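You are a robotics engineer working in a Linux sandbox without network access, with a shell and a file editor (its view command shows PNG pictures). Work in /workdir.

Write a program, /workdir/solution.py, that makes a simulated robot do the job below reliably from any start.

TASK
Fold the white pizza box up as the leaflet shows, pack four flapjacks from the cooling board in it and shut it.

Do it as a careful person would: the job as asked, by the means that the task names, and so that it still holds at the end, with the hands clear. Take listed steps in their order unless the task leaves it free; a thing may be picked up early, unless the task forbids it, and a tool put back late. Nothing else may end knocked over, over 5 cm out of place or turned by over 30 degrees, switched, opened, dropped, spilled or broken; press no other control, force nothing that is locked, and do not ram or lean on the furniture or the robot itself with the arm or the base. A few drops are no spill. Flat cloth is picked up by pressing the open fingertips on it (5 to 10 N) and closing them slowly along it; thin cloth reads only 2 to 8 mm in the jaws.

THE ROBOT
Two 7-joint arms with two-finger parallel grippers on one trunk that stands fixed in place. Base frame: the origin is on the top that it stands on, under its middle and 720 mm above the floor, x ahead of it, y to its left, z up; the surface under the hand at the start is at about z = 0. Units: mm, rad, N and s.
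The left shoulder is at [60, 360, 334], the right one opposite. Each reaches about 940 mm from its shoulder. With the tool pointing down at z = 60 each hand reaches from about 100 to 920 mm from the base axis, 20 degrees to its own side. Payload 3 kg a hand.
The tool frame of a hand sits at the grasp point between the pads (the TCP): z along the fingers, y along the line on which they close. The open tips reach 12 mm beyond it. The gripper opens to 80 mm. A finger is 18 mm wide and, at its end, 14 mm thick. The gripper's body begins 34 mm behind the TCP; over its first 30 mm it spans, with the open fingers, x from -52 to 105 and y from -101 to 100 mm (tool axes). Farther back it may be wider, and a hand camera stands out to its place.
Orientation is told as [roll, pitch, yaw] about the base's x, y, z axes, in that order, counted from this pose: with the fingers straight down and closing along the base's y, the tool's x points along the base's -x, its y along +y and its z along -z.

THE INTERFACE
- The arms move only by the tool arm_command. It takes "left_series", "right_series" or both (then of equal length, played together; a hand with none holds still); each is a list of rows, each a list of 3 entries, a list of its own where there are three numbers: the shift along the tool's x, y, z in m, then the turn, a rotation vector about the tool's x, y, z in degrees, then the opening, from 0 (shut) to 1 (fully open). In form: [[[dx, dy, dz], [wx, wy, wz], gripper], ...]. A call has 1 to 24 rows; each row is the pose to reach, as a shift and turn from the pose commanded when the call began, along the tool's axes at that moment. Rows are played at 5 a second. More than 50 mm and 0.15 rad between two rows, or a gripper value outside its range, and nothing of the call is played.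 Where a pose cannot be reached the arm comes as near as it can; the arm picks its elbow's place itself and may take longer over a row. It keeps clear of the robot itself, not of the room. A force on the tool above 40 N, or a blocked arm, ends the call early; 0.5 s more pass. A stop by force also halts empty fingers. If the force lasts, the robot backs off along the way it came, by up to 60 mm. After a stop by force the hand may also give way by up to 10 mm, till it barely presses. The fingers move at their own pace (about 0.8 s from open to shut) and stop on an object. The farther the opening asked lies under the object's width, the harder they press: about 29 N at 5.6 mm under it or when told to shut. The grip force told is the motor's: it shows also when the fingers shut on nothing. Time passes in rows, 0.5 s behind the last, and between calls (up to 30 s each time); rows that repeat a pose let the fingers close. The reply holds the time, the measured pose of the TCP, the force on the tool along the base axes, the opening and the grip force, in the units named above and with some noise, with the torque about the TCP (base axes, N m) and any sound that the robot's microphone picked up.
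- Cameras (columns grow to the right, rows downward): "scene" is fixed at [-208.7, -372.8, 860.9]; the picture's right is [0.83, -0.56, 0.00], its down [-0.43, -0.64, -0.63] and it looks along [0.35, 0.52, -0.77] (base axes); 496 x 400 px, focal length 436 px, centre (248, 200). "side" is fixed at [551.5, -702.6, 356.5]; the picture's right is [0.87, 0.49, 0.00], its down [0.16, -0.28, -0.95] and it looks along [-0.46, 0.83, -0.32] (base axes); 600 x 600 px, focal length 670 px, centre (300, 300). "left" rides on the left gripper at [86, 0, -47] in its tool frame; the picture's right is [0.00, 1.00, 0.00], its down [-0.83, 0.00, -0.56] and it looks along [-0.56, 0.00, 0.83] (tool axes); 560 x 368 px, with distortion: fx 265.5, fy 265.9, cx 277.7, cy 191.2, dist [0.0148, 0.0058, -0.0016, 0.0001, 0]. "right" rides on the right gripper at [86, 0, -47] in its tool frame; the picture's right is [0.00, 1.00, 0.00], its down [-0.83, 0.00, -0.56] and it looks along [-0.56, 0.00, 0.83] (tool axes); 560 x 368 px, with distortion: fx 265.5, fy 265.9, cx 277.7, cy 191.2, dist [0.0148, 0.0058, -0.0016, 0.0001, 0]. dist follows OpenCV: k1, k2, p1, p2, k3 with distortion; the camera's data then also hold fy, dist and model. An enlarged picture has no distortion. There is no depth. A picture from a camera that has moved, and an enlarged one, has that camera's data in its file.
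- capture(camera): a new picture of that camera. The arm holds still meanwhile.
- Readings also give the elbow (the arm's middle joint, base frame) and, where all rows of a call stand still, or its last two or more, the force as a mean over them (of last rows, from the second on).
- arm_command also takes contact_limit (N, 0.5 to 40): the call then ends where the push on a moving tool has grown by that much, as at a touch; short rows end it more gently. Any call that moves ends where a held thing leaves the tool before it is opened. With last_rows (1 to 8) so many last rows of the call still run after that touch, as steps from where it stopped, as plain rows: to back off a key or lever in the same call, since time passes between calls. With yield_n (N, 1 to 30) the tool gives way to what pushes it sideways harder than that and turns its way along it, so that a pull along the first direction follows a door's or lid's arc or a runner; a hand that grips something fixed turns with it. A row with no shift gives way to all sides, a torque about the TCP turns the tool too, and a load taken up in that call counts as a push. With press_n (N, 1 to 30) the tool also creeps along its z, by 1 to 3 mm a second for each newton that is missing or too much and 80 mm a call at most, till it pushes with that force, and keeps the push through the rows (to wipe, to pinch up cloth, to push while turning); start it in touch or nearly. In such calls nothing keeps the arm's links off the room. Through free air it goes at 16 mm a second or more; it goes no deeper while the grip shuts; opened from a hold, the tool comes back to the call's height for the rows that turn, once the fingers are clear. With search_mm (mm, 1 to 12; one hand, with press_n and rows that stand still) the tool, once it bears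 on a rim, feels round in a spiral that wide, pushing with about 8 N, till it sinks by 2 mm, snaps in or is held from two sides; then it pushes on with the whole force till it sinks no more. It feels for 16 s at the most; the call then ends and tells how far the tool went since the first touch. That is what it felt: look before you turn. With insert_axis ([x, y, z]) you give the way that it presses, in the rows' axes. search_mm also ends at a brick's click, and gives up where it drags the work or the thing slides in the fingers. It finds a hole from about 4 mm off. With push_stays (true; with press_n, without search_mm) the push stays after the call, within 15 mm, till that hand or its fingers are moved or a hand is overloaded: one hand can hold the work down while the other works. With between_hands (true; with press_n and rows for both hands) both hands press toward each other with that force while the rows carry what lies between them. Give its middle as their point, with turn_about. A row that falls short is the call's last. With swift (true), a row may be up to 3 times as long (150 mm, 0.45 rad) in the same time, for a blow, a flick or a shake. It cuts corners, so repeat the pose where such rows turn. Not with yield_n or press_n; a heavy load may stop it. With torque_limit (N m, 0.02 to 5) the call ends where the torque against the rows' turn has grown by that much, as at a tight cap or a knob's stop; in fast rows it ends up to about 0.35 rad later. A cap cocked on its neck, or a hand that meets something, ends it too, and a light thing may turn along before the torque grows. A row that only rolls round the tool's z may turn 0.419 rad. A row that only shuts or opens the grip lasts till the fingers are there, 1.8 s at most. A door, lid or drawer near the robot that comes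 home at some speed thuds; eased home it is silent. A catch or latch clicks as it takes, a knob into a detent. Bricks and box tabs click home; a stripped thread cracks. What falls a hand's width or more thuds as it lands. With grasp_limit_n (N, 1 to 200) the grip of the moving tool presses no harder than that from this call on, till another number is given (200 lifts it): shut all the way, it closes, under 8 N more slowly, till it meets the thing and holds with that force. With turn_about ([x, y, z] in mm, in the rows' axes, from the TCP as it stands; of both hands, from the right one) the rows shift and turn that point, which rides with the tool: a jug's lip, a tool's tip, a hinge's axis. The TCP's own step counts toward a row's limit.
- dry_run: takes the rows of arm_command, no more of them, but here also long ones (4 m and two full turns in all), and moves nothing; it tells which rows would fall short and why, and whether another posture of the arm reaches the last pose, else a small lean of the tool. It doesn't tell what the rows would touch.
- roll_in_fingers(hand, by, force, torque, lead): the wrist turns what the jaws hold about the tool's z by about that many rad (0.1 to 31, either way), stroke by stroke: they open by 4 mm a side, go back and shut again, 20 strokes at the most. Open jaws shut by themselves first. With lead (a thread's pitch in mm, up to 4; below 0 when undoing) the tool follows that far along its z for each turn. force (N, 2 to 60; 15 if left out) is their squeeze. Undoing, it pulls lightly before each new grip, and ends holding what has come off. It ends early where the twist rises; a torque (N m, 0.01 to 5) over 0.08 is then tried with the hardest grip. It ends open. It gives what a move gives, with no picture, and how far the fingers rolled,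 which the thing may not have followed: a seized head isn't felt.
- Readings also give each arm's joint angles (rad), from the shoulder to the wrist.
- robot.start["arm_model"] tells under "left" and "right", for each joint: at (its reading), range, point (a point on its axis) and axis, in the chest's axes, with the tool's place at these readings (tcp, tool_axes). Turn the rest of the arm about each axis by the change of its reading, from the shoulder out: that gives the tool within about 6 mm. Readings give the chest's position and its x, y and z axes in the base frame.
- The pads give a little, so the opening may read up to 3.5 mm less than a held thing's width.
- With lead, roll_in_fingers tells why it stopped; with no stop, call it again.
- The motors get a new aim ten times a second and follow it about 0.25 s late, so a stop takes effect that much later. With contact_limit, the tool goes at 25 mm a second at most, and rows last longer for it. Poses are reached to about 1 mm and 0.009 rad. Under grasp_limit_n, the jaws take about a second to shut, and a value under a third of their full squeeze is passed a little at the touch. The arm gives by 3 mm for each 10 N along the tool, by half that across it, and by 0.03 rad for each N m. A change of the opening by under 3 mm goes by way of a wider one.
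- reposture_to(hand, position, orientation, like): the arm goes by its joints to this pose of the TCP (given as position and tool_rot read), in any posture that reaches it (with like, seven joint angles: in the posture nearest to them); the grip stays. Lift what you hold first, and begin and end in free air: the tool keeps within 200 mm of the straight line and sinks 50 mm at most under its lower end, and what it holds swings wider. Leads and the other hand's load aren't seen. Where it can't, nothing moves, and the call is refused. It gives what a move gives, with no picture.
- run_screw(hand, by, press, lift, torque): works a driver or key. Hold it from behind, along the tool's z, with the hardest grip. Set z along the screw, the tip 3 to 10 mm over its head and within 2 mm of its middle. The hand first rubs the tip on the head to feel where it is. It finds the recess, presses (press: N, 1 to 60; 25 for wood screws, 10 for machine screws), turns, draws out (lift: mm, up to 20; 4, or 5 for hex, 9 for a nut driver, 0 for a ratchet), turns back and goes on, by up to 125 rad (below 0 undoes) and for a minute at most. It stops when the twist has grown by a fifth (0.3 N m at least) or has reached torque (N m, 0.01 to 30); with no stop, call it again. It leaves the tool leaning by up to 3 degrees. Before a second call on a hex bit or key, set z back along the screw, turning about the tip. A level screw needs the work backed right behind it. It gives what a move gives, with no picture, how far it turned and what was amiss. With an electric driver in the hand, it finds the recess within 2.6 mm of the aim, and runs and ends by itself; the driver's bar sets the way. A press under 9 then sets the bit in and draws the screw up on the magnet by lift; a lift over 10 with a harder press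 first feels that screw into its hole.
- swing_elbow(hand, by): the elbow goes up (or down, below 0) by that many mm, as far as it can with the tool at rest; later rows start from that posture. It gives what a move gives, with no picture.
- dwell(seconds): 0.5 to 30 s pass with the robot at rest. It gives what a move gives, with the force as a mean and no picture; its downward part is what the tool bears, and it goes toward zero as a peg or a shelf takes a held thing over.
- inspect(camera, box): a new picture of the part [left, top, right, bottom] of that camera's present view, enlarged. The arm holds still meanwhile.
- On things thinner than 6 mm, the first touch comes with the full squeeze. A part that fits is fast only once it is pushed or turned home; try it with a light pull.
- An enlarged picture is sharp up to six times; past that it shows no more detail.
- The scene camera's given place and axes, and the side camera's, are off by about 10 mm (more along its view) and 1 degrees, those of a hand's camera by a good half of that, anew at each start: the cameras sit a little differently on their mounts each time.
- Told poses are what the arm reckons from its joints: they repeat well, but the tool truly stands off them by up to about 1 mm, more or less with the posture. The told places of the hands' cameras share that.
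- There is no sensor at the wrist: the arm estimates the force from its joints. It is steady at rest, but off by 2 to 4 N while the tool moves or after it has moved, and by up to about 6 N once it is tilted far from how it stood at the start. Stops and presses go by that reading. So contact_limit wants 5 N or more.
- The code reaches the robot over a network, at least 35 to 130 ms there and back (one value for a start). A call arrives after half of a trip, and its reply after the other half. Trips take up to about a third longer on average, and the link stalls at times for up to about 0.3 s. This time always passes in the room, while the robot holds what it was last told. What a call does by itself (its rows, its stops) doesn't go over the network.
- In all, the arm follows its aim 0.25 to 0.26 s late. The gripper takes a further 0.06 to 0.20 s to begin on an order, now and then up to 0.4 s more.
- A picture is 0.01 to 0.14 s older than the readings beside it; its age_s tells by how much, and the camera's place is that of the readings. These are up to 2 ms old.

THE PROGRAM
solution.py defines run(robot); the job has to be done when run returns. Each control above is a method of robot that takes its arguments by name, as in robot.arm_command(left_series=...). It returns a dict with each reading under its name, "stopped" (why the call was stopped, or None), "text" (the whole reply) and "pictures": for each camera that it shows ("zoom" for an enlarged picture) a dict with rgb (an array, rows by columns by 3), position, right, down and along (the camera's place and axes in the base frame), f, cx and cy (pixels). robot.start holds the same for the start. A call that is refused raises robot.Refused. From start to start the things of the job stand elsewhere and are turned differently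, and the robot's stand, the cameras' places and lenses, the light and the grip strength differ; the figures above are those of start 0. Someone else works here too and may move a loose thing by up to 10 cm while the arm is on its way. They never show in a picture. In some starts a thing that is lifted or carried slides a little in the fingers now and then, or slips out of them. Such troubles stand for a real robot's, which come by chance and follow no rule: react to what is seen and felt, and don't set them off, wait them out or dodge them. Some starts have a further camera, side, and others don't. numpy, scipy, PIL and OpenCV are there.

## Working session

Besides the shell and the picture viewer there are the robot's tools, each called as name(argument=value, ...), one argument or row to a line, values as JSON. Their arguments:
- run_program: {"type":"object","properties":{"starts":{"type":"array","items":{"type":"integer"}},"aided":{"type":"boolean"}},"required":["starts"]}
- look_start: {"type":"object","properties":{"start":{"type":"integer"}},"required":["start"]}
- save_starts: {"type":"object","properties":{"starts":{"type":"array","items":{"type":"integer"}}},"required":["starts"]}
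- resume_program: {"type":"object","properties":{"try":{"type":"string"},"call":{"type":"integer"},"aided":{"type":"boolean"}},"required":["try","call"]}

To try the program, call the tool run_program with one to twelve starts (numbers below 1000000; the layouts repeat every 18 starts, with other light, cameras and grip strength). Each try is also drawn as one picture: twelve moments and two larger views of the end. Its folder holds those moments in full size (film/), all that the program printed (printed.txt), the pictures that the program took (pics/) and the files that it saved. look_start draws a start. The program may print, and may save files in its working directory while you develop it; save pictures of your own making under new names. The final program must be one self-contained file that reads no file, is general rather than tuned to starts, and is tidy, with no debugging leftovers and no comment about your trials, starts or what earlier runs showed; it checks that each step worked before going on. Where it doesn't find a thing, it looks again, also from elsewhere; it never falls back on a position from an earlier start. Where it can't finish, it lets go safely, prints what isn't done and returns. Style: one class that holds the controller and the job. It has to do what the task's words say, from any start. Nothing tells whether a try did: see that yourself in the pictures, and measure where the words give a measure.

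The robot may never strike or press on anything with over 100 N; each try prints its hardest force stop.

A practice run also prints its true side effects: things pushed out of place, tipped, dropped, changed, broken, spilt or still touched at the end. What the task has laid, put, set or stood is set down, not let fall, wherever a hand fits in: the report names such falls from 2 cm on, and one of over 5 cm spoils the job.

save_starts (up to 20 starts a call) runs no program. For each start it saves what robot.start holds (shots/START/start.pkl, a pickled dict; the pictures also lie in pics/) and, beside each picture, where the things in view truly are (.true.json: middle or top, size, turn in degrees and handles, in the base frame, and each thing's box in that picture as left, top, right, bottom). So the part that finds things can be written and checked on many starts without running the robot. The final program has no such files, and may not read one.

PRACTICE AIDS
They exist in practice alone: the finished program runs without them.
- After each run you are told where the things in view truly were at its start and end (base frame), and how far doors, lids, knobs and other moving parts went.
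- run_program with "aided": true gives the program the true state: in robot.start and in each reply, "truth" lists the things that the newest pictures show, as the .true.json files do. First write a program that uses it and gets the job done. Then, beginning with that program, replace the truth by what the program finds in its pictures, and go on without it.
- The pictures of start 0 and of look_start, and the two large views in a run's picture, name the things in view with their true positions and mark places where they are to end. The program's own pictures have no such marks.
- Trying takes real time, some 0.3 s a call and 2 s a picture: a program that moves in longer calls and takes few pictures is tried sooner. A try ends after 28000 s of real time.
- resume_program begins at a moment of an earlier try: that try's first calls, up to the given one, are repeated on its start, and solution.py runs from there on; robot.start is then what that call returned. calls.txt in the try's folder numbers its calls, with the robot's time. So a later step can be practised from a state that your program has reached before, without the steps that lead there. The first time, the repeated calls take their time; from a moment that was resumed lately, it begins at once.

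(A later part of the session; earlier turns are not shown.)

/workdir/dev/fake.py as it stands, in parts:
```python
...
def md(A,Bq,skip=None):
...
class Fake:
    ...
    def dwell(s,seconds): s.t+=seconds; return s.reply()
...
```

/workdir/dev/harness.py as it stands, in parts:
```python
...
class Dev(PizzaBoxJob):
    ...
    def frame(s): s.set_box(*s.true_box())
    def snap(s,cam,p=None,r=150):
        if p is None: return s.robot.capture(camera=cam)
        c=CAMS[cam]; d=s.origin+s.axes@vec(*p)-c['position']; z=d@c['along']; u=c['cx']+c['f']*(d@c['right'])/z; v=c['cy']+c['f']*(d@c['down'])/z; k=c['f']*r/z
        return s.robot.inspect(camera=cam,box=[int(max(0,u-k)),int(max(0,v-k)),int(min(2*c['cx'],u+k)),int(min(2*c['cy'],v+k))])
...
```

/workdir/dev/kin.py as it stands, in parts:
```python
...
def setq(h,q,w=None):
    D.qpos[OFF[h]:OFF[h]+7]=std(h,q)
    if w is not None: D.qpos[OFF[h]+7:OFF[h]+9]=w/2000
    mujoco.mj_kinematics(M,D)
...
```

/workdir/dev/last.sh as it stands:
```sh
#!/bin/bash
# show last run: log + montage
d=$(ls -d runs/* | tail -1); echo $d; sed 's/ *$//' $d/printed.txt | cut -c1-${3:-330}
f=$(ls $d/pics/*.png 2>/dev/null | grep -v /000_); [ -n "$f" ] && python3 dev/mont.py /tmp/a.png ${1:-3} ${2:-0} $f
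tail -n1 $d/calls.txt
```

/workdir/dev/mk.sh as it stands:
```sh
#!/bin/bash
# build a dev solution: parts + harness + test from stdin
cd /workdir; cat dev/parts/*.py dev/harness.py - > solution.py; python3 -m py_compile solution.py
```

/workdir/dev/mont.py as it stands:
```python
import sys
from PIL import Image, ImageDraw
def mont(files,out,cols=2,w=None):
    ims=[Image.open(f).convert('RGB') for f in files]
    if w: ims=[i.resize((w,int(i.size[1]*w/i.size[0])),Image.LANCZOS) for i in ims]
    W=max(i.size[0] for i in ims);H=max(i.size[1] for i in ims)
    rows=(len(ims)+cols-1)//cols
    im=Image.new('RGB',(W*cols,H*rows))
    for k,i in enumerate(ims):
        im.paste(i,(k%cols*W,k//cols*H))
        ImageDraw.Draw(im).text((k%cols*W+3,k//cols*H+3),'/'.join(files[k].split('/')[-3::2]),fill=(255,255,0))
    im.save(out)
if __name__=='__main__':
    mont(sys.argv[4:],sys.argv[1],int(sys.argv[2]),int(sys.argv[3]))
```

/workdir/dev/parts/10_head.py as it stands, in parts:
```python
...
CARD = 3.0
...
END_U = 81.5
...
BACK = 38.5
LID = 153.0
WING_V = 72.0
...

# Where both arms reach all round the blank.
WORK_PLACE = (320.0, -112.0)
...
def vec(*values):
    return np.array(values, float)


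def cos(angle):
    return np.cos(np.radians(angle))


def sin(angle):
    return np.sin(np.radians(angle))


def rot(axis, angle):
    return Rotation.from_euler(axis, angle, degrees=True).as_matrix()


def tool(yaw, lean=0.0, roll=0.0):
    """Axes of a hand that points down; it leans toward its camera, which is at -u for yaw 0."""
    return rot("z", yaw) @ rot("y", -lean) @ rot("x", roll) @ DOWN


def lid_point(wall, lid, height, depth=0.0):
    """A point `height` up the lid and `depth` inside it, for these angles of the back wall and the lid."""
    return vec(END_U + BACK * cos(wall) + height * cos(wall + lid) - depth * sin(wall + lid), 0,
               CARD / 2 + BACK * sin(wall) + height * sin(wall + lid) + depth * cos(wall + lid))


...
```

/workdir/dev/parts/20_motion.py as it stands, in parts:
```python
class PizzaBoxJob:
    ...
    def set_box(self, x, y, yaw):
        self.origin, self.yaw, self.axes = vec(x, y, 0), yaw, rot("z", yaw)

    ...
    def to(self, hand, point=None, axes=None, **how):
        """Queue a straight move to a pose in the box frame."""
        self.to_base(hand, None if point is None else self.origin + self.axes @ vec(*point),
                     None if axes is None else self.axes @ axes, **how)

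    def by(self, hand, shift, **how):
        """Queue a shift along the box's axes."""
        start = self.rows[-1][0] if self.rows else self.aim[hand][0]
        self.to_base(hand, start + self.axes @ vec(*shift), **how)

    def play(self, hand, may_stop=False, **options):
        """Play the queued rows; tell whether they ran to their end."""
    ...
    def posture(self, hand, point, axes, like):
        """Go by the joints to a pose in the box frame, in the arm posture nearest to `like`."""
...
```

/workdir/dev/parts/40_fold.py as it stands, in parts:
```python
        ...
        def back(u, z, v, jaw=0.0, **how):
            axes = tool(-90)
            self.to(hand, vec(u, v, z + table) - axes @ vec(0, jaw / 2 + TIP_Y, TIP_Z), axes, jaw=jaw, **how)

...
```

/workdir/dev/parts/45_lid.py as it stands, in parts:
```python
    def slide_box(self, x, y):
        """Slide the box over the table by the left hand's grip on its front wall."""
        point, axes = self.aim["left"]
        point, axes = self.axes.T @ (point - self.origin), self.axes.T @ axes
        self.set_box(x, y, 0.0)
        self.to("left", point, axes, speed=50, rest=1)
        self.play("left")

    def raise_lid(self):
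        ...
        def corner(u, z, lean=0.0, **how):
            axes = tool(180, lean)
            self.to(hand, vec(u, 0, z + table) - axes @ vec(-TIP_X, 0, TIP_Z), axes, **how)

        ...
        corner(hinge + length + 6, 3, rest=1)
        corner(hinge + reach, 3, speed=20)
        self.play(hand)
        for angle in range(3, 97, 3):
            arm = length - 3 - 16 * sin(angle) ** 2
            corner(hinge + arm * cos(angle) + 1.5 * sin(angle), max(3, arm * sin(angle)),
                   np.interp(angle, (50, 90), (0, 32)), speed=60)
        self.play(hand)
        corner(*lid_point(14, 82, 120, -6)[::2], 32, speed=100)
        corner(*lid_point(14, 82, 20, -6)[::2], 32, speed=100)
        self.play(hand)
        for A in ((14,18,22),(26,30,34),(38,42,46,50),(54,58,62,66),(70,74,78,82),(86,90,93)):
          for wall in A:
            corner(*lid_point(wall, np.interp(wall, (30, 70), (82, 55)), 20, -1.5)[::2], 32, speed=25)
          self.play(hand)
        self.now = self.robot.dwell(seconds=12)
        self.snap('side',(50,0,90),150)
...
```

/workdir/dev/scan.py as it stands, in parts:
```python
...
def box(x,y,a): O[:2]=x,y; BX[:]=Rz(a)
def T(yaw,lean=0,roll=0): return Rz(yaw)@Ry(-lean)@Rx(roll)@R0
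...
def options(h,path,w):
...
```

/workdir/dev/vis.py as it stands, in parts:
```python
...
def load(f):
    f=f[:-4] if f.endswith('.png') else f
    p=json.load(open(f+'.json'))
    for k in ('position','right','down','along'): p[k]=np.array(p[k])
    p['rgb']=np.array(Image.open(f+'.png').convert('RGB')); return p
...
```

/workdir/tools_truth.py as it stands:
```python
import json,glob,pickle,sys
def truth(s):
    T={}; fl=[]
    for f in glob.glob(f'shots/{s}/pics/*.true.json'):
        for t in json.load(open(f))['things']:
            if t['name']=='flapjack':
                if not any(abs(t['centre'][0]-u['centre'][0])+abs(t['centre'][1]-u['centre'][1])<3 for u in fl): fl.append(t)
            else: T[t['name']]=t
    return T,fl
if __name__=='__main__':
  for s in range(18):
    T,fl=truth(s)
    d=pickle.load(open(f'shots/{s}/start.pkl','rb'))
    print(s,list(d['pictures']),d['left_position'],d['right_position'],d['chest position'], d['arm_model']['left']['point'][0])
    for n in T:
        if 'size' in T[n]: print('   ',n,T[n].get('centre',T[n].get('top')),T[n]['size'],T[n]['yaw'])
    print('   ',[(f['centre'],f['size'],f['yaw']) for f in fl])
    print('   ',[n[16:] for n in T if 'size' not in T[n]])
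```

View /tmp/a.png

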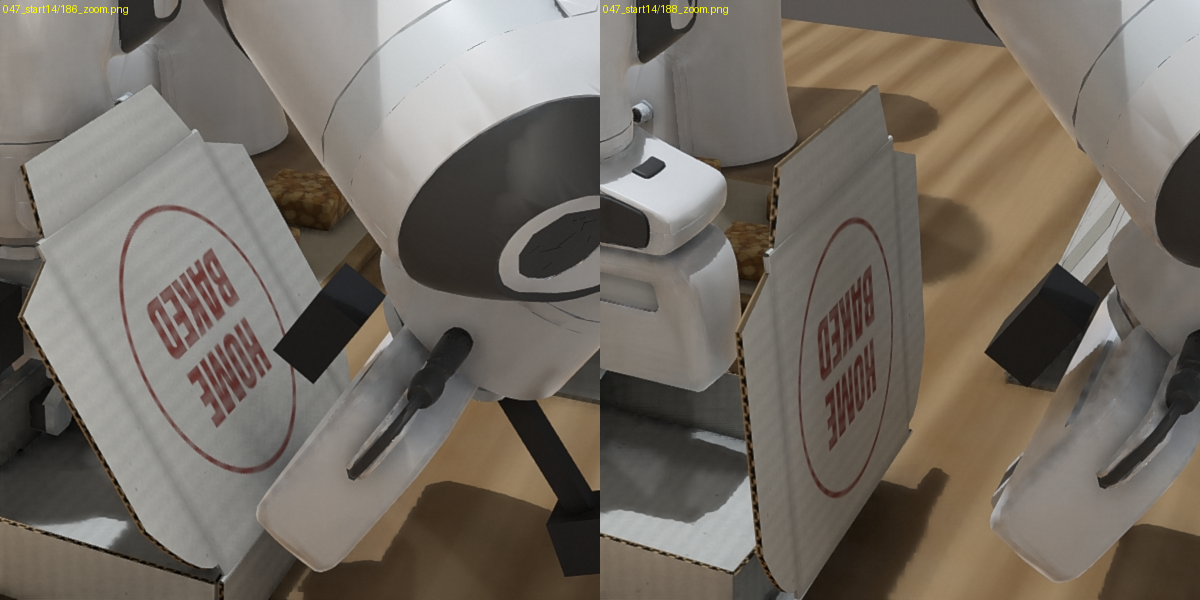

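```bash
cd /workdir/dev; python3 - <<'E'
p='parts/45_lid.py'; s=open(p).read()
a=s.index("        corner(*lid_point(14, 82, 120")
s=s[:a]+'''        corner(hinge - 1, 128, 30, speed=100)
        corner(hinge + 6, 10.2, 30, speed=100, rest=1)
        corner(hinge - 3, 10.2, 30, speed=15)
        self.play(hand)
        for angle in range(16, 101, 4):
            corner(END_U + (BACK - 2) * cos(angle), CARD / 2 + (BACK - 1) * sin(angle), 32, speed=25)
        self.play(hand)
        self.now = self.robot.dwell(seconds=12)
        for angle in range(96, 50, -6):
            corner(END_U + (BACK + 3) * cos(angle), CARD / 2 + (BACK + 3) * sin(angle), 32)
        corner(hinge + 45, 60, 32, speed=60)
        self.play(hand)

    def fold_wing(self, sign):
        """Pinch a wing of the standing lid from above and turn it in, while the lid leans back."""
        hand = "right"

        def pinch(angle, back, height=134.0, **how):
            wall, lid = 51 - back / 2, 46 - back / 2
            turn = rot("y", 90 - wall - lid) @ rot("z", sign * angle)
            self.to(hand, lid_point(wall, lid, height) + vec(0, sign * WING_V, 0) + turn @ vec(0, sign * 23, 0),
                    turn @ tool(90, -sign * 14), **how)

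        pinch(0, 10, 215, jaw=80)
        pinch(0, 7, 180, speed=120)
        pinch(0, 7, speed=120)
        pinch(0, 18, jaw=20, rest=1)
        self.play(hand)
        self.to(hand, jaw=0, rest=2)
        self.play(hand)
        for angle in range(5, 96, 5):
            pinch(angle, 18 + angle / 8)
        self.play(hand)
        self.now = self.robot.dwell(seconds=10)
        self.snap('side',(120,0,130),130)
        for angle in range(90, 49, -5):
            pinch(angle, 18 + angle / 8)
        self.to(hand, jaw=10, rest=3)
        pinch(50, 24, 215, speed=100)
        self.play(hand)

    def fold_flap(self):
        """Pinch the flap from above and bend it in, while the lid leans back."""
        hand = "right"

        def pinch(angle, back, height=26.0, **how):
            wall, lid = 51 - back / 2, 46 - back / 2
            turn = rot("y", 90 - wall - lid - angle)
            self.to(hand, lid_point(wall, lid, LID) + turn @ vec(0, -20, height), turn @ tool(90), **how)

        pinch(0, 5, 65, jaw=80)
        pinch(0, 5, speed=120)
        pinch(0, 15, jaw=20, rest=1)
        self.play(hand)
        self.to(hand, jaw=0, rest=2)
        self.play(hand)
        for angle in range(5, 111, 5):
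            pinch(angle, 15 + 0.55 * angle)
        self.play(hand)
        self.now = self.robot.dwell(seconds=10)
        self.snap('side',(160,0,80),150)
        for angle in range(105, 59, -5):
            pinch(angle, 15 + 0.55 * angle - 0.3 * (110 - angle))
        self.to(hand, jaw=30, rest=3)
        pinch(60, 30, 70, speed=60)
        self.by(hand, (0, 0, 40))
        self.play(hand)

'''
open(p,'w').write(s)
E
./mk.sh <<'E'
def test(j):
    j.set_box(258,-130,0)
    if hasattr(j,'fake'):
        j.posture('right',(179,0,66),tool(180,32),(-0.69,0.95,1.14,2.18,-0.64,1.19,-2.2))
        j.posture('left',(-78,44,21),tool(-90),[1.17,0.45,0,2.45,0,0.24,-0.4]); print('---')
    else: j.frame(); j.jaw['left']=0
    j.to('right',(250,-20,150),tool(160,10)); j.to('right',(250,-40,260),tool(110)); j.play('right')
    j.posture('right',(240,-50,270),tool(90),(0.5,0.0,0,2.4,0,0.7,-1.0))
    j.slide_box(325,-150)
    j.fold_wing(-1); j.fold_wing(1); j.fold_flap()
    j.snap('side',(100,0,100),150)
E
python3 fake.py 2 14
```

```text
   3 test 521 r POST arms 99   | world -18 right_l6b w_wall | j2 0.76  [-0.68  0.97  1.12  2.18 -0.65  1.17 -2.2 ]
   6 test 522 l POST arms 17 left_bbox right_hand | world -87 left_hand w_leaflet | j4 0.56  [ 1.31  0.44 -0.    2.48  0.    0.22 -0.26]
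---
   9 test 524 r  arms 99   | world 43 right_cam w_frame | j4 0.68  [-1.38  0.37  1.82  2.35 -0.45  0.93 -1.19]
  12 test 525 r POST arms 99   | world 59 right_hand w_frame | j4 0.63  [ 0.44 -0.14 -0.05  2.4  -0.01  0.88 -1.17]
  14 slide_box 359 l  arms 99   | world 30 left_hand w_bracket | j4 0.57  [ 1.19  0.5   0.    2.35 -0.    0.29 -0.38]
  17 fold_wing 420 r  arms 73 left_l6b right_l5c | world 78 right_hand w_frame | j4 0.26  [ 0.48 -0.   -0.28  2.56  0.41  0.76 -1.67]
  18 fold_wing 422 r  arms 99   | world 83 right_hand w_frame | j4 0.47  [ 0.48 -0.   -0.28  2.56  0.41  0.76 -1.67]
  22 fold_wing 425 r  arms 69 left_l6b right_l5c | world 83 right_hand w_frame | j4 0.42  [ 0.52  0.04 -0.19  2.51  0.05  0.75  0.36]
  36 fold_wing 432 r  arms 69 left_l6b right_l5c | world 85 right_hand w_frame | j4 0.42  [ 0.47 -0.15 -0.24  2.5   0.19  0.87 -0.57]
  40 fold_wing 420 r  arms -16 left_l5c right_hand | world 49 right_l7 w_leaflet | j4 0.56  [ 0.65  0.27  0.02  2.15 -0.09  1.03 -0.86]
  41 fold_wing 422 r  arms 21 left_l5c right_hand | world 49 right_l7 w_leaflet | j4 0.89  [ 0.65  0.27  0.02  2.15 -0.09  1.03 -0.86]
  45 fold_wing 425 r  arms 21 left_l5c right_hand | world 23 right_hand w_leaflet | j4 0.71  [ 0.39  0.18  0.19  2.32  0.1   0.76 -2.73]
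  60 fold_wing 432 r  arms 27 left_l5b right_l5c | world 23 right_hand w_leaflet | j4 0.71  [ 0.53  0.12  0.1   2.15 -0.09  1.06 -1.78]
  63 fold_flap 446 r  arms 41 left_l6b right_hand | world 56 right_hand w_leaflet | j4 0.36  [ 0.42 -0.06  0.01  2.47  0.08  0.85 -1.2 ]
  64 fold_flap 448 r  arms 81 left_l6c right_hand | world 89 right_hand w_frame | j4 0.57  [ 0.42 -0.06  0.01  2.47  0.08  0.85 -1.2 ]
  69 fold_flap 451 r  arms 24 left_l6b right_l5c | world 40 right_hand w_frame | j5 0.46  [ 0.58  0.42 -0.24  2.22 -2.4   0.23  1.18]
  83 fold_flap 459 r  arms 18 left_l6b right_nub | world 47 right_hand w_frame | j4 0.28  [ 0.83 -0.37 -0.44  2.76 -1.34  0.38 -0.01]
time 83
```

```bash
cd /workdir/dev; ./mk.sh <<'E'
import os
def test(j):
    j.set_box(258,-130,0)
    like,A,B=eval(os.environ.get('P','(-1.0,0.5,1.4,2.4,-0.5,0.9,-1.0),(335,-140,-5),(325,-160,-20)'))
    if hasattr(j,'fake'):
        j.posture('right',(179,0,66),tool(180,32),(-0.69,0.95,1.14,2.18,-0.64,1.19,-2.2))
        j.posture('left',(-78,44,21),tool(-90),[1.17,0.45,0,2.45,0,0.24,-0.4]); print('---')
    else: j.frame(); j.jaw['left']=0
    j.to('right',(250,-20,150),tool(160,10)); j.to('right',(250,-40,260),tool(110)); j.play('right')
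    j.posture('right',(240,-50,270),tool(90),like)
    j.slide_box(*A)
    j.fold_wing(-1)
    j.by('right',(0,0,30)); j.play('right')
    j.slide_box(*B); j.fold_wing(1); j.fold_flap()
    j.snap('side',(100,0,100),150)
E
sed -i 's/def slide_box(self, x, y):/def slide_box(self, x, y, yaw=0.0):/; s/self.set_box(x, y, 0.0)/self.set_box(x, y, yaw)/' parts/45_lid.py ../solution.py
for P in '(0.5,0.0,0,2.4,0,0.7,-1.0),(335,-140,-5),(325,-160,-20)' '(-1.2,0.7,1.6,2.4,-0.7,0.9,-1.0),(335,-140,-5),(325,-160,-20)'; do echo $P; P=$P python3 fake.py 2 14 | tail -n +4; done
```

```text
(0.5,0.0,0,2.4,0,0.7,-1.0),(335,-140,-5),(325,-160,-20)
   9 test 526 r  arms 99   | world 43 right_cam w_frame | j4 0.68  [-1.38  0.37  1.82  2.35 -0.45  0.93 -1.19]
  12 test 527 r POST arms 99   | world 59 right_hand w_frame | j4 0.63  [ 0.44 -0.14 -0.05  2.4  -0.01  0.88 -1.17]
  14 slide_box 359 l  arms 99   | world 27 left_hand w_bracket | j4 0.57  [ 1.13  0.49  0.02  2.38 -0.03  0.28 -0.49]
  17 fold_wing 420 r  arms 68 left_l6b right_l5c | world 78 right_hand w_frame | j4 0.25  [ 0.48 -0.01 -0.28  2.58  0.43  0.74 -1.61]
  18 fold_wing 422 r  arms 99   | world 82 right_hand w_frame | j4 0.46  [ 0.48 -0.01 -0.28  2.58  0.43  0.74 -1.61]
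  23 fold_wing 425 r  arms 68 left_l6b right_l5c | world 82 right_hand w_frame | j4 0.42  [ 0.51  0.04 -0.19  2.51  0.07  0.75  0.43]
  37 fold_wing 432 r  arms 68 left_l6b right_l5c | world 90 right_hand w_frame | j4 0.42  [ 0.46 -0.16 -0.24  2.5   0.19  0.85 -0.49]
  38 test 530 r  arms 99   | world 90 right_hand w_frame | j4 0.56  [ 0.45 -0.21 -0.23  2.47  0.17  0.93 -0.47]
  39 slide_box 359 l  arms 99   | world 55 left_hand w_table | j4 0.66  [ 1.06  0.49  0.06  2.36 -0.1   0.29 -0.7 ]
  42 fold_wing 420 r  arms 21 left_l5c right_hand | world 75 right_hand w_frame | j4 0.60  [ 0.56  0.24 -0.04  2.19 -0.01  1.02 -0.72]
  43 fold_wing 422 r  arms 59 left_l5c right_hand | world 78 right_hand w_frame | j4 0.85  [ 0.56  0.24 -0.04  2.19 -0.01  1.02 -0.72]
  47 fold_wing 425 r  arms 52 left_l6b right_l5c | world 69 right_cam w_frame | j4 0.63  [ 0.35  0.12  0.09  2.41  0.17  0.71 -2.57]
  62 fold_wing 432 r  arms 52 left_l6b right_l5c | world 71 right_cam w_frame | j4 0.63  [ 0.46  0.07  0.02  2.21 -0.03  1.05 -1.62]
  65 fold_flap 446 r  arms 41 left_l6b right_hand | world 88 right_hand w_frame | j4 0.27  [ 0.36 -0.16 -0.05  2.6   0.11  0.82 -0.99]
  66 fold_flap 448 r  arms 81 left_l6c right_hand | world 99   | j4 0.44  [ 0.36 -0.16 -0.05  2.6   0.11  0.82 -0.99]
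  71 fold_flap 451 r  arms 47 left_l6b right_l5c | world 48 right_hand w_table | j4 0.38  [ 0.3   0.31 -0.09  2.41 -2.13  0.4   1.05]
  85 fold_flap 459 r  arms 18 left_l6b right_nub | world 61 right_hand w_table | j4 0.19  [ 0.46 -0.46 -0.08  2.84 -1.11  0.5   0.09]
time 85
(-1.2,0.7,1.6,2.4,-0.7,0.9,-1.0),(335,-140,-5),(325,-160,-20)
   9 test 526 r  arms 99   | world 43 right_cam w_frame | j4 0.68  [-1.38  0.37  1.82  2.35 -0.45  0.93 -1.19]
  12 test 527 r POST arms 99   | world 57 right_hand w_frame | j4 0.67  [-1.4   0.54  1.85  2.37 -0.61  1.03 -0.72]
  14 slide_box 359 l  arms 99   | world 27 left_hand w_bracket | j4 0.57  [ 1.13  0.49  0.02  2.38 -0.03  0.28 -0.49]
  17 fold_wing 420 r  arms 99   | world 78 right_hand w_frame | j4 0.29  [-1.44  0.75  1.53  2.56 -0.66  0.83 -0.81]
  18 fold_wing 422 r  arms 99   | world 82 right_hand w_frame | j4 0.48  [-1.44  0.75  1.53  2.56 -0.66  0.83 -0.81]
  23 fold_wing 425 r  arms 72 left_l6b right_l5c | world 82 right_hand w_frame | j4 0.43  [-1.05  0.19  1.33  2.5  -0.21  0.76  0.63]
  37 fold_wing 432 r  arms 72 left_l6b right_l5c | world 90 right_hand w_frame | j4 0.43  [-1.64  0.51  1.86  2.49 -0.39  0.9  -0.05]
  38 test 530 r  arms 99   | world 90 right_hand w_frame | j4 0.58  [-1.7   0.55  1.95  2.46 -0.39  0.98 -0.03]
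  39 slide_box 359 l  arms 99   | world 55 left_hand w_table | j4 0.66  [ 1.06  0.49  0.06  2.36 -0.1   0.29 -0.7 ]
  42 fold_wing 420 r  arms 21 left_l5c right_hand | world 75 right_hand w_frame | j4 0.61  [-0.54  0.53  1.11  2.16 -0.51  1.13 -0.34]
  43 fold_wing 422 r  arms 59 left_l5c right_hand | world 78 right_hand w_frame | j4 0.87  [-0.54  0.53  1.11  2.16 -0.51  1.13 -0.34]
  47 fold_wing 425 r  arms 56 left_l6b right_l5c | world 69 right_cam w_frame | j4 0.69  [-0.99  0.83  1.43  2.35 -0.88  0.99 -1.83]
  62 fold_wing 432 r  arms 56 left_l6b right_l5c | world 71 right_cam w_frame | j4 0.70  [-0.9   0.56  1.49  2.17 -0.6   1.21 -1.19]
  65 fold_flap 446 r  arms 41 left_l6b right_hand | world 88 right_hand w_frame | j4 0.32  [-1.56  0.53  1.85  2.57 -0.54  0.92 -0.5 ]
  66 fold_flap 448 r  arms 81 left_l6c right_hand | world 99   | j4 0.47  [-1.56  0.53  1.85  2.57 -0.54  0.92 -0.5 ]
  71 fold_flap 451 r  arms 65 left_hand right_nub | world 48 right_hand w_table | j4 0.41  [-0.66  0.46  0.86  2.47 -2.12  0.69  0.81]
  85 fold_flap 459 r  arms 18 left_l6b right_nub | world 64 right_hand w_frame | j4 0.14  [-0.06 -0.53  0.47  2.9  -0.71  0.3  -0.18]
time 85
```

```bash
cd /workdir/dev; python3 - <<'E'
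p='parts/45_lid.py'; s=open(p).read()
a=s.index("        for angle in range(105, 59, -5)")
s=s[:a]+'''        for angle in range(105, 59, -5):
            pinch(angle, 75 - 0.2 * (110 - angle))
        self.to(hand, jaw=40, rest=3)
        for back in range(60, -1, -6):
            pinch(back - 7, back, 28)
        self.by(hand, (30, 0, 40))
        self.play(hand)

'''
open(p,'w').write(s)
E
./mk.sh <<'E'
def test(j):
    j.set_box(258,-130,0)
    if hasattr(j,'fake'):
        j.posture('right',(179,0,66),tool(180,32),(-0.69,0.95,1.14,2.18,-0.64,1.19,-2.2))
        j.posture('left',(-78,44,21),tool(-90),[1.17,0.45,0,2.45,0,0.24,-0.4]); print('---')
    else: j.frame(); j.jaw['left']=0
    j.to('right',(250,-20,150),tool(160,10)); j.to('right',(250,-40,260),tool(110)); j.play('right')
    j.posture('right',(240,-50,270),tool(90),(-1.3,0.6,1.7,2.4,-0.7,1.0,-0.8))
    j.slide_box(335,-140,-5)
    j.fold_wing(-1)
    j.by('right',(40,0,30)); j.play('right')
    j.slide_box(325,-160,-20); j.fold_wing(1); j.fold_flap()
    j.snap('side',(100,0,100),150)
E
python3 fake.py 2 14 | tail -n 4
```

```text
  71 fold_flap 451 r  arms 65 left_hand right_nub | world 48 right_hand w_table | j4 0.44  [-0.72  0.48  0.91  2.47 -2.13  0.72  0.78]
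  86 fold_flap 460 r  arms 47 left_l6b right_hand | world 9 right_hand w_frame | j4 0.35  [-1.68  0.62  2.01  2.69 -0.74  0.89 -0.29]
  88 fold_flap 460 r  arms 31 left_l6b right_hand | world 99   | j4 0.31  [-1.72  0.68  2.08  2.62 -0.7   1.02 -0.32]
time 88
```

resume_program(
  try="047_start14",
  call=145,
  aided=true,
)

```text
start 14: the program ran to its end; ended at 406 s after 25 calls; force stops 0; side effects: bake box front is still touched; bake box inner is still touched; picture: runs/048_start14/film.png
truly, at the start (base frame, mm): white pizza box middle [148.0, -130.0, 2.0], turned -84.0 degrees; flapjack middle [98.0, 226.0, 19.0], turned -84.0 degrees; white pizza box inside top [150.0, -129.0, 3.0], turned -84.0 degrees; flapjack middle [202.0, 134.0, 19.0], turned -83.0 degrees; flapjack middle [98.0, 134.0, 19.0], turned -87.0 degrees; flapjack middle [202.0, 226.0, 19.0], turned -91.0 degrees; leaflet middle [466.0, 284.0, 133.0], turned -88.0 degrees; white pizza box lid flap middle [434.0, -99.0, 2.0], turned to 0.0 degrees (shut 90.0, open 0.0); white pizza box left lid wing middle [337.0, -22.0, 2.0], turned to 0.0 degrees (shut 90.0, open 0.0); white pizza box lid middle [343.0, -108.0, 2.0], turned to 0.0 degrees (shut 90.0, open 0.0)
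truly, at the end (base frame, mm): white pizza box middle [326.0, -160.0, 2.0], turned -110.0 degrees; flapjack middle [98.0, 226.0, 19.0], turned -84.0 degrees; white pizza box inside top [327.0, -161.0, 3.0], turned -110.0 degrees; flapjack middle [202.0, 134.0, 19.0], turned -83.0 degrees; flapjack middle [98.0, 134.0, 19.0], turned -87.0 degrees; flapjack middle [202.0, 226.0, 19.0], turned -91.0 degrees; white pizza box left front ear middle [270.0, -83.0, 21.0], turned to 89.5 degrees (shut 90.0, open 0.0); white pizza box front wall middle [249.0, -132.0, 21.0], turned to 89.5 degrees (shut 90.0, open 0.0); white pizza box inner wall middle [255.0, -135.0, 22.0], turned to 100.2 degrees (shut 90.0, open 0.0); white pizza box wall top middle [252.0, -134.0, 40.0], turned to 80.4 degrees (shut 90.0, open 0.0); white pizza box left side middle [352.0, -88.0, 21.0], turned to 88.4 degrees (shut 90.0, open 0.0); white pizza box right front ear middle [234.0, -184.0, 21.0], turned to 89.5 degrees (shut 90.0, open 0.0); white pizza box right side middle [300.0, -233.0, 21.0], turned to 88.3 degrees (shut 90.0, open 0.0); white pizza box left back ear middle [421.0, -136.0, 21.0], turned to 81.2 degrees (shut 90.0, open 0.0); white pizza box back wall middle [420.0, -195.0, 5.0], turned to 9.4 degrees (shut 90.0, open 0.0); white pizza box right back ear middle [384.0, -241.0, 21.0], turned to 78.8 degrees (shut 90.0, open 0.0)
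truly, parts that move: white pizza box lid flap turns from 90 (shut) to 0 (open) degrees: 0 at the start, -0.7 to 0 on the way, -0.2 at the end; white pizza box left lid wing turns from 90 (shut) to 0 (open) degrees: 0 at the start, 0 to 0.2 on the way, 0.2 at the end; white pizza box lid turns from 90 (shut) to 0 (open) degrees: 0 at the start, 0 to 89.5 on the way, 29.7 at the end; white pizza box left front ear turns from 90 (shut) to 0 (open) degrees: 89.5 at the start, 89.5 to 90 on the way, 89.5 at the end; white pizza box front wall turns from 90 (shut) to 0 (open) degrees: 89.9 at the start, 89.5 to 90.6 on the way, 89.5 at the end; white pizza box inner wall turns from 90 (shut) to 0 (open) degrees: 98.8 at the start, 98.8 to 100.2 on the way, 100.2 at the end; white pizza box wall top turns from 90 (shut) to 0 (open) degrees: 81.9 at the start, 80.4 to 81.9 on the way, 80.4 at the end; white pizza box left side turns from 90 (shut) to 0 (open) degrees: 88.6 at the start, 88.4 to 88.6 on the way, 88.4 at the end
```

```bash
cd /workdir; dev/last.sh 2 600 200
```

```text
runs/048_start14
1 test  t325 R[249.5 -39.8 259.8] F[ 0 -1  1] w0.0 BOX(256,-130,2 y0 t0) bw=51 fw=90 iw=100 lbe=85 lfe=90 ls=88 rbe=85 rs=88 wt=81
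2 test repo t326 R[240.  -50.3 270.1] F[1 0 1] w0.0
3 slide_box  t329 L[-77.4  41.8  21. ] F[-1  1  0] w9.4 BOX(336,-140,2 y-5 t0) l=45
4 fold_wing  t331 R[136.1 -94.9 158.7] F[-1 -1  0] w19.8 bw~43 l=40 rbe=84
5 fold_wing  t333 R[136.1 -95.  158.6] F[ 0 -1  0] w2.5 l=38
6 fold_wing  t337 R[143.9 -70.5 157.2] F[ 1 -1  0] w2.5 bw~36 l=32 rbe=82 rlw=94
7 fold_wing dwel t348 L[-77.6  42.3  21. ] F[-1  2  1] w9.4 R[143.9 -70.5 157.2] F[1 0 0] w2.5
8 snap insp t0
9 fold_wing  t352 R[157.5 -87.3 236.3] F[-1  0  0] w10.4 bw~38 l=35 lbe=83 rlw=51
10 test  t353 R[197.2 -86.8 266.5] F[-1 -1 -1] w10.4
11 slide_box  t354 L[-77.3  42.6  20.7] F[0 0 3] w9.4 BOX(326,-160,2 y-20 t0)
12 fold_wing  t357 R[136.   95.4 158.9] F[ 1 -1  4] w19.8 bw~10 l=69 lbe=81
13 fold_wing  t359 R[136.2  95.3 159.4] F[2 0 3] w0.0 l=72
14 fold_wing  t363 R[143.9  69.9 156.6] F[-1 -1  0] w0.0 bw~19 l=43
15 fold_wing dwel t374 L[-77.3  42.5  20.7] F[-1  0  1] w9.4 R[143.8  70.  156.6] F[-1  0  0] w0.0
16 snap insp t0
17 fold_wing  t378 R[157.6  86.7 236.9] F[0 0 0] w10.1
18 fold_flap  t381 R[134.8 -19.8 204.6] F[0 0 0] w19.8
19 fold_flap  t383 R[134.2 -20.7 204.7] F[0 0 0] w0.0
20 fold_flap  t388 R[244.6 -20.3  85.5] F[0 1 3] w0.0 bw~6 l=23
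21 fold_flap dwel t398 L[-77.3  42.5  20.8] F[0 2 2] w9.4 R[244.4 -20.1  85.7] F[1 0 3] w0.0
22 snap insp t0
23 fold_flap  t404 R[104.9 -20.7 210.9] F[1 0 0] w40.0 bw~11 l=30
24 fold_flap  t405 R[116.8 -20.5 251.6] F[0 0 1] w40.0 bw=9 rbe=79
25 snap insp t0

170 405.4 s inspect
```

View /tmp/a.png

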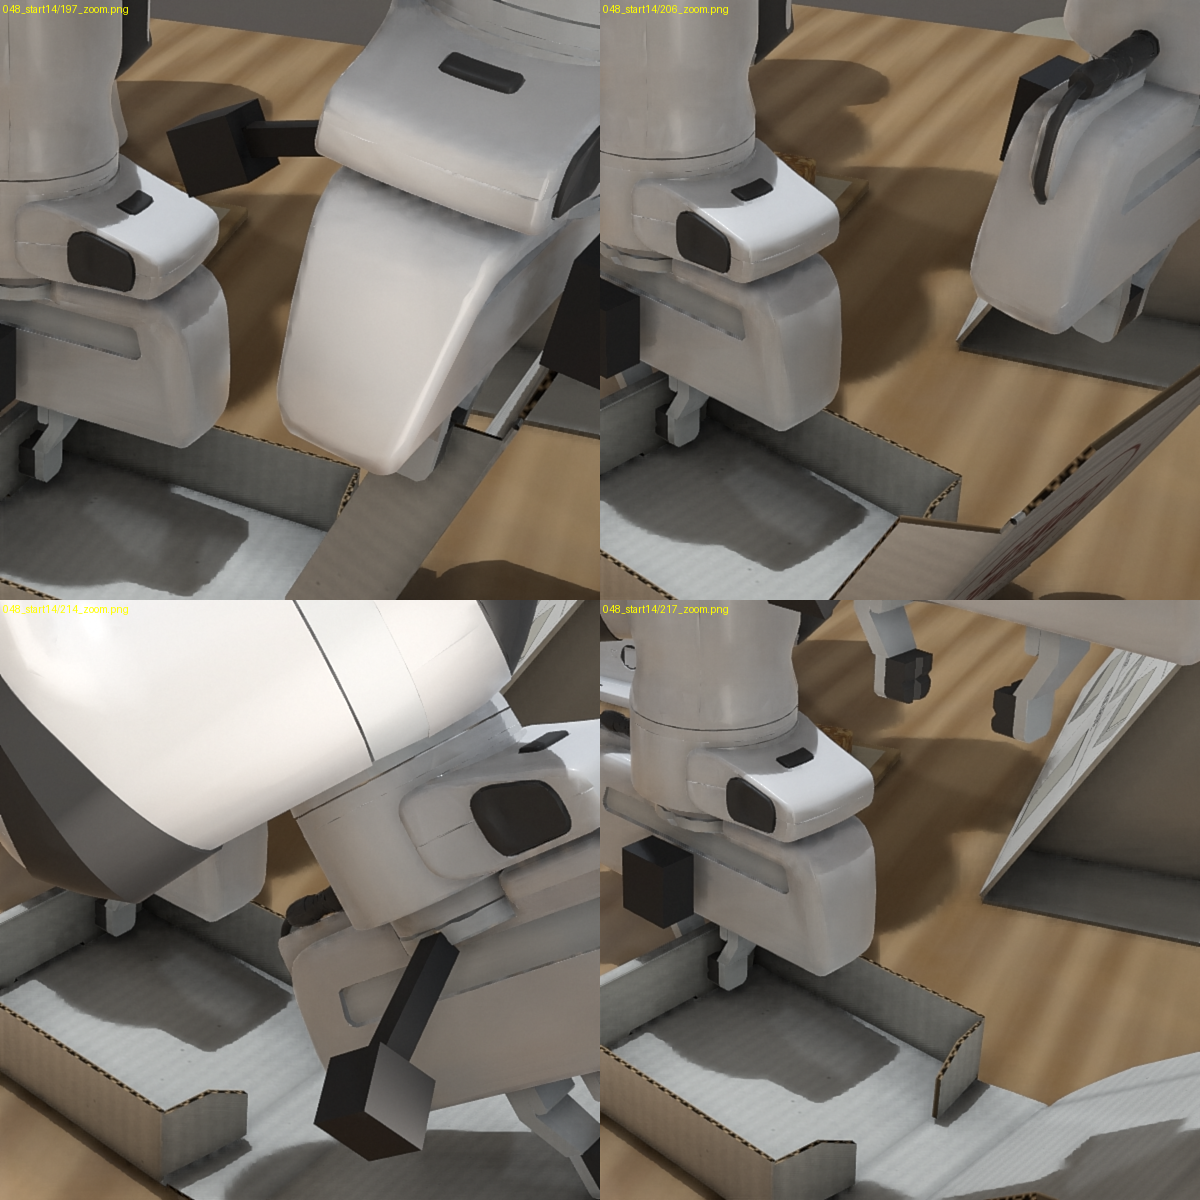

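```bash
cd /workdir/dev; python3 - <<'E'
p='parts/45_lid.py'; s=open(p).read()
a=s.index("    def fold_wing")
s=s[:a]+'''    def fold_wing(self, sign, standing):
        """Pinch a wing of the standing lid from above and turn it in, while the lid leans back."""
        hand = "right"

        def pinch(angle, lid=LID_BACK, height=134.0, **how):
            turn = rot("y", 90 - sum(lid)) @ rot("z", sign * angle)
            self.to(hand, lid_point(*lid, height) + vec(0, sign * WING_V, 0) + turn @ vec(0, sign * 23, 0),
                    turn @ tool(90, -sign * 14), **how)

        pinch(0, standing, 215, jaw=80)
        pinch(0, standing, speed=120)
        pinch(0, jaw=20, speed=100, rest=1)
        self.play(hand)
        self.to(hand, jaw=0, rest=2)
        self.play(hand)
        for angle in range(5, 101, 5):
            pinch(angle)
        self.play(hand)
        self.now = self.robot.dwell(seconds=10)
        for angle in range(95, 54, -5):
            pinch(angle)
        self.to(hand, jaw=10, rest=3)
        pinch(55, height=215, speed=100)
        self.play(hand)

    def fold_flap(self):
        """Pinch the flap from above and bend it in, while the lid leans back."""
        hand = "right"

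        def pinch(angle, back, height=26.0, **how):
            lid = vec(*LID_BACK) + back * (vec(*LID_OPEN) - LID_BACK)
            turn = rot("y", 90 - sum(lid) - angle)
            self.to(hand, lid_point(*lid, LID) + turn @ vec(0, -20, height), turn @ tool(90), **how)

        pinch(0, -0.1, 75, jaw=80)
        pinch(0, -0.1, speed=120)
        pinch(0, 0, jaw=20, rest=2)
        self.play(hand)
        self.to(hand, jaw=0, rest=2)
        self.play(hand)
        for angle in range(5, 106, 5):
            pinch(angle, min(1, angle / 80))
        self.play(hand)
        self.now = self.robot.dwell(seconds=10)
        for angle in range(100, 59, -5):
            pinch(angle, 1)
        self.to(hand, jaw=30, rest=3)
        self.by(hand, (0, 0, 80), speed=80)
        self.play(hand)

'''
open(p,'w').write(s)
p='parts/10_head.py'; s=open(p).read()
s=s.replace("# Where both arms","""# Angles of the back wall and the lid: as they spring back, while the wings are folded, and for packing.
LID_UP = (51.0, 44.0)
LID_BACK = (44.0, 26.0)
LID_OPEN = (22.0, 12.0)

# Where both arms""")
open(p,'w').write(s)
E
./mk.sh <<'E'
def test(j):
    j.set_box(258,-130,0)
    if hasattr(j,'fake'):
        j.posture('right',(179,0,66),tool(180,32),(-0.69,0.95,1.14,2.18,-0.64,1.19,-2.2))
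        j.posture('left',(-78,44,21),tool(-90),[1.17,0.45,0,2.45,0,0.24,-0.4]); print('---')
    else: j.frame(); j.jaw['left']=0
    j.to('right',(250,-20,150),tool(160,10)); j.to('right',(250,-40,260),tool(110)); j.play('right')
    j.posture('right',(240,-50,270),tool(90),(-1.3,0.6,1.7,2.4,-0.7,1.0,-0.8))
    j.slide_box(335,-140,-5)
    j.fold_wing(-1,LID_UP)
    j.by('right',(40,0,30)); j.play('right')
    j.slide_box(320,-160,-20); j.fold_wing(1,(46,28)); j.fold_flap()
    j.snap('side',(150,0,70),150)
E
python3 fake.py 2 14 | tail -n 15
```

```text
  17 fold_wing 423 r  arms 93 left_l6b right_hand | world 48 right_l6b w_frame | j4 0.22  [-1.3   0.86  1.43  2.39 -0.62  1.03 -0.81]
  19 fold_wing 425 r  arms 99   | world 48 right_l6b w_frame | j4 0.65  [-1.3   0.86  1.43  2.39 -0.62  1.03 -0.81]
  23 fold_wing 428 r  arms 56 left_l6b right_l5c | world 55 right_hand w_frame | j4 0.45  [-1.3   0.13  1.61  2.55 -0.19  0.72  0.73]
  37 fold_wing 434 r  arms 60 left_l6b right_l5c | world 85 right_hand w_frame | j4 0.45  [-1.54  0.53  1.78  2.44 -0.41  0.96  0.05]
  38 test 528 r  arms 99   | world 45 right_hand w_frame | j4 0.68  [-1.43  0.5   1.7   2.28 -0.36  1.05  0.01]
  40 slide_box 364 l  arms 99   | world 55 left_hand w_table | j4 0.66  [ 1.07  0.49  0.06  2.37 -0.11  0.28 -0.69]
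  43 fold_wing 423 r  arms 71 left_l5c right_hand | world 21 right_hand w_frame | j4 0.80  [-0.62  0.76  1.19  2.04 -0.58  1.31 -0.35]
  44 fold_wing 425 r  arms 84 left_l5c right_hand | world 48 right_l6b w_wall | j2 0.97  [-0.62  0.76  1.19  2.04 -0.58  1.31 -0.35]
  48 fold_wing 428 r  arms 68 left_l6b right_l5c | world 55 right_l6b w_wall | j4 0.64  [-1.06  1.01  1.52  2.4  -1.08  1.09 -1.77]
  63 fold_wing 434 r  arms 68 left_l6b right_l5c | world 69 right_cam w_frame | j4 0.65  [-0.93  0.8   1.56  2.14 -0.76  1.34 -1.18]
  66 fold_flap 448 r  arms 99   | world 48 right_hand w_frame | j4 0.61  [-1.3   0.72  1.56  2.36 -0.54  1.15 -0.54]
  67 fold_flap 450 r  arms 99   | world 53 right_l6b w_frame | j4 0.67  [-1.3   0.72  1.56  2.36 -0.54  1.15 -0.54]
  72 fold_flap 453 r  arms 29 left_l6b right_l6b | world 48 right_hand w_frame | j4 0.45  [-0.8   0.34  1.06  2.59 -2.16  0.79  0.92]
  86 fold_flap 459 r  arms 44 left_l6b right_l6b | world 20 right_hand w_frame | j4 0.47  [-1.36  0.49  1.57  2.4  -0.75  0.83 -0.48]
time 86
```

resume_program(
  try="047_start14",
  call=145,
  aided=true,
)

```text
start 14: the program ran to its end; ended at 405 s after 21 calls; force stops 0; side effects: bake box front is still touched; bake box inner is still touched; picture: runs/049_start14/film.png
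truly, at the start (base frame, mm): white pizza box middle [148.0, -130.0, 2.0], turned -84.0 degrees; flapjack middle [98.0, 226.0, 19.0], turned -84.0 degrees; white pizza box inside top [150.0, -129.0, 3.0], turned -84.0 degrees; flapjack middle [202.0, 134.0, 19.0], turned -83.0 degrees; flapjack middle [98.0, 134.0, 19.0], turned -87.0 degrees; flapjack middle [202.0, 226.0, 19.0], turned -91.0 degrees; leaflet middle [466.0, 284.0, 133.0], turned -88.0 degrees; white pizza box lid flap middle [434.0, -99.0, 2.0], turned to 0.0 degrees (shut 90.0, open 0.0); white pizza box left lid wing middle [337.0, -22.0, 2.0], turned to 0.0 degrees (shut 90.0, open 0.0); white pizza box lid middle [343.0, -108.0, 2.0], turned to 0.0 degrees (shut 90.0, open 0.0)
truly, at the end (base frame, mm): white pizza box middle [321.0, -160.0, 2.0], turned -110.0 degrees; flapjack middle [98.0, 226.0, 19.0], turned -84.0 degrees; white pizza box inside top [322.0, -161.0, 3.0], turned -110.0 degrees; flapjack middle [202.0, 134.0, 19.0], turned -83.0 degrees; flapjack middle [98.0, 134.0, 19.0], turned -87.0 degrees; flapjack middle [202.0, 226.0, 19.0], turned -91.0 degrees; white pizza box left front ear middle [265.0, -83.0, 21.0], turned to 89.5 degrees (shut 90.0, open 0.0); white pizza box front wall middle [244.0, -132.0, 21.0], turned to 89.8 degrees (shut 90.0, open 0.0); white pizza box inner wall middle [250.0, -135.0, 22.0], turned to 100.5 degrees (shut 90.0, open 0.0); white pizza box wall top middle [247.0, -134.0, 40.0], turned to 80.1 degrees (shut 90.0, open 0.0); white pizza box lid flap middle [522.0, -233.0, 146.0], turned to 47.6 degrees (shut 90.0, open 0.0); white pizza box left side middle [347.0, -88.0, 21.0], turned to 88.4 degrees (shut 90.0, open 0.0); white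 pizza box right side middle [294.0, -233.0, 21.0], turned to 88.4 degrees (shut 90.0, open 0.0); white pizza box lid middle [478.0, -217.0, 73.0], turned to 30.9 degrees (shut 90.0, open 0.0); white pizza box right lid wing middle [443.0, -290.0, 83.0], turned to 55.8 degrees (shut 90.0, open 0.0); white pizza box left back ear middle [416.0, -136.0, 21.0], turned to 81.2 degrees (shut 90.0, open 0.0)
truly, parts that move: white pizza box lid flap turns from 90 (shut) to 0 (open) degrees: 0 at the start, -5.7 to 101.9 on the way, 47.6 at the end; white pizza box left lid wing turns from 90 (shut) to 0 (open) degrees: 0 at the start, 0 to 99.1 on the way, 55.2 at the end; white pizza box lid turns from 90 (shut) to 0 (open) degrees: 0 at the start, 0 to 45.5 on the way, 30.9 at the end; white pizza box left front ear turns from 90 (shut) to 0 (open) degrees: 89.5 at the start, 89.5 to 89.5 on the way, 89.5 at the end; white pizza box front wall turns from 90 (shut) to 0 (open) degrees: 89.9 at the start, 89.5 to 90 on the way, 89.8 at the end; white pizza box inner wall turns from 90 (shut) to 0 (open) degrees: 99.8 at the start, 99.8 to 100.5 on the way, 100.5 at the end; white pizza box wall top turns from 90 (shut) to 0 (open) degrees: 80.8 at the start, 80.1 to 80.8 on the way, 80.1 at the end; white pizza box left side turns from 90 (shut) to 0 (open) degrees: 88.5 at the start, 88.4 to 88.5 on the way, 88.4 at the end
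```

```bash
cd /workdir; dev/last.sh 2 600 200
```

```text
runs/049_start14
1 test  t325 R[249.5 -39.8 259.8] F[ 0 -1  1] w0.0 BOX(256,-130,2 y0 t0) bw=51 fw=90 iw=100 l=46 lfe=90 ls=88 rbe=85 rs=88 wt=81
2 test repo t326 R[240.  -50.3 270.1] F[1 0 1] w0.0
3 slide_box  t329 L[-77.4  41.8  21. ] F[-1  1  0] w9.4 BOX(336,-140,2 y-5 t0)
4 fold_wing  t332 R[155.4 -94.6 154.4] F[ 0 -1 -1] w19.8 bw~40 l=36 rbe=83
5 fold_wing  t333 R[155.5 -94.7 154.5] F[ 0 -1  0] w2.5 bw~38 l=34
6 fold_wing  t338 R[134.7 -68.  162.4] F[ 3 -2  1] w2.5 lf=-6 rlw=99
7 fold_wing dwel t348 L[-77.5  42.8  20.8] F[-3  2  2] w9.4 R[134.7 -67.7 162.4] F[ 2 -2  2] w2.5
8 fold_wing  t353 R[165.1 -85.1 237.2] F[ 0 -1  0] w10.4 lf=-1 rlw=56
9 test  t354 R[205.1 -84.7 267.4] F[ 0 -1  0] w10.4
10 slide_box  t355 L[-78.   42.5  21. ] F[0 0 2] w9.4 BOX(320,-160,2 y-20 t0)
11 fold_wing  t358 R[155.   95.1 154.2] F[1 0 0] w20.2
12 fold_wing  t360 R[155.3  95.  154.3] F[ 2 -1  0] w2.5
13 fold_wing  t364 R[134.   68.  162.5] F[ 1 -1  1] w2.5 bw~40 l=31 lf=-3 llw=99
14 fold_wing dwel t375 L[-78.2  42.4  20.9] F[-1  0  2] w9.4 R[134.1  68.1 162.5] F[1 0 1] w2.5
15 fold_wing  t380 R[165.   84.6 237.5] F[1 0 0] w10.4 l=34 lf=-1 llw=55
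16 fold_flap  t383 R[169.9 -19.8 196.2] F[ 0 -1  0] w19.8
17 fold_flap  t384 R[169.9 -19.9 196.1] F[ 0 -2  0] w2.5 bw~39
18 fold_flap  t389 R[223.6 -20.  118.7] F[0 0 3] w2.5 bw~14 l=24 lf=101
19 fold_flap dwel t400 L[-77.5  42.4  21.1] F[2 0 1] w9.4 R[224.  -20.1 118.5] F[-1  1  3] w2.5
20 fold_flap  t404 R[241.9 -20.1 208. ] F[1 0 1] w30.6 bw~21 l=31 lf=48
21 snap insp t0 lbe=81

166 404.5 s inspect
```

```bash
cd /workdir/dev; cat > /tmp/s.py <<'E'
from scan import *
box(0,0,0)
d=pickle.load(open('/workdir/shots/0/start.pkl','rb'))
for park in [((300,480,330),T(0)),((250,560,300),T(30)),((60,700,300),T(60))]:
  ql,e=ik('left',d['left_joint angles'],V(*park[0]),park[1],200); print('park',park[0],ql,e)
  setq('left',ql,80); print(md(G['left'],G['w'],skipw))
  for p,yaw in [((48,134),-90),((48,134),-97),((98,134),-90),((98,134),90),((48,226),90),((48,226),97),((98,226),90),((202,226),90),((152,134),90)]:
    A=options('right',[((*p,120),T(yaw)),((*p,28),T(yaw))],72); res=[]
    for Q,m,c in A:
        setq('left',ql,80); dd=(99,)
        for x in Q: setq('right',x,72); dd=min(dd,md(G['left'],G['right']))
        res.append((min(dd[0],50)+100*min(m,.3)-15*abs(Q[0][2]),dd,c,round(m,2),Q[0].round(1).tolist()))
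    res.sort(key=lambda r:-r[0])
    for r in res[:1]: print('  ',p,yaw,*r[1:])
E
PYTHONPATH=. python3 /tmp/s.py; cd ..; python3 - <<'E'
import pickle
from tools_truth import truth
for s in range(18):
    d=pickle.load(open(f'shots/{s}/start.pkl','rb')); T,fl=truth(s)
    print(s,d['left_position'],d['right_position'],T['leaflet']['centre'][:2],T['leaflet']['yaw'],[n for n in T if 'pizza' not in n and n!='leaflet'])
E
```

```text
0 [393.5, 444.1, 266.5] [482.8, 43.6, 245.0] [471.0, 299.0] -87.0 ['cooling board']
1 [451.5, 530.8, 342.2] [629.5, 6.3, 285.8] [451.0, 296.0] -85.0 ['light switch']
2 [359.6, 499.4, 342.6] [636.6, -12.8, 315.0] [452.0, 299.0] -88.0 []
3 [432.0, 514.2, 280.5] [555.0, 74.7, 329.7] [400.0, 313.0] -87.0 []
4 [448.3, 421.3, 335.2] [661.9, -128.8, 240.2] [447.0, 292.0] -91.0 []
5 [484.2, 391.2, 303.4] [530.6, -26.0, 240.6] [469.0, 302.0] -81.0 ['light switch']
6 [399.6, 423.8, 281.1] [532.3, 78.6, 253.6] [468.0, 292.0] -98.0 ['light switch', 'cooling board']
7 [478.0, 472.1, 295.9] [405.8, 58.5, 238.3] [441.0, 305.0] -93.0 ['cooling board']
8 [451.8, 497.1, 243.9] [556.9, 57.2, 305.1] [430.0, 280.0] -90.0 []
9 [469.8, 489.1, 326.9] [619.4, -44.2, 338.3] [460.0, 300.0] -95.0 ['light switch']
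10 [435.2, 435.0, 342.8] [580.8, 89.4, 325.7] [459.0, 318.0] -96.0 []
11 [497.2, 450.9, 323.5] [576.5, 2.9, 316.3] [453.0, 307.0] -91.0 []
12 [484.2, 465.5, 287.0] [578.5, 64.6, 252.0] [460.0, 295.0] -98.0 ['light switch']
13 [470.0, 479.3, 315.4] [632.3, 57.0, 243.2] [458.0, 313.0] -95.0 []
14 [531.0, 411.8, 273.0] [648.7, -30.6, 308.3] [466.0, 284.0] -88.0 []
15 [422.1, 521.8, 340.4] [513.7, -22.2, 334.1] [434.0, 290.0] -89.0 ['light switch']
16 [403.1, 402.7, 342.4] [596.6, -35.4, 300.5] [429.0, 296.0] -81.0 ['light switch']
17 [494.2, 312.6, 285.2] [602.1, -150.7, 254.5] [457.0, 317.0] -97.0 []Traceback (most recent call last):
  File "/tmp/s.py", line 1, in <module>
    from scan import *
  File "/workdir/dev/scan.py", line 1, in <module>
    from fake import *
  File "/workdir/dev/fake.py", line 3, in <module>
    from kin import *
  File "/workdir/dev/kin.py", line 3, in <module>
    from base import *
  File "/workdir/dev/base.py", line 1, in <module>
    import numpy as np, cv2, pickle, re
ModuleNotFoundError: No module named 'cv2'
```

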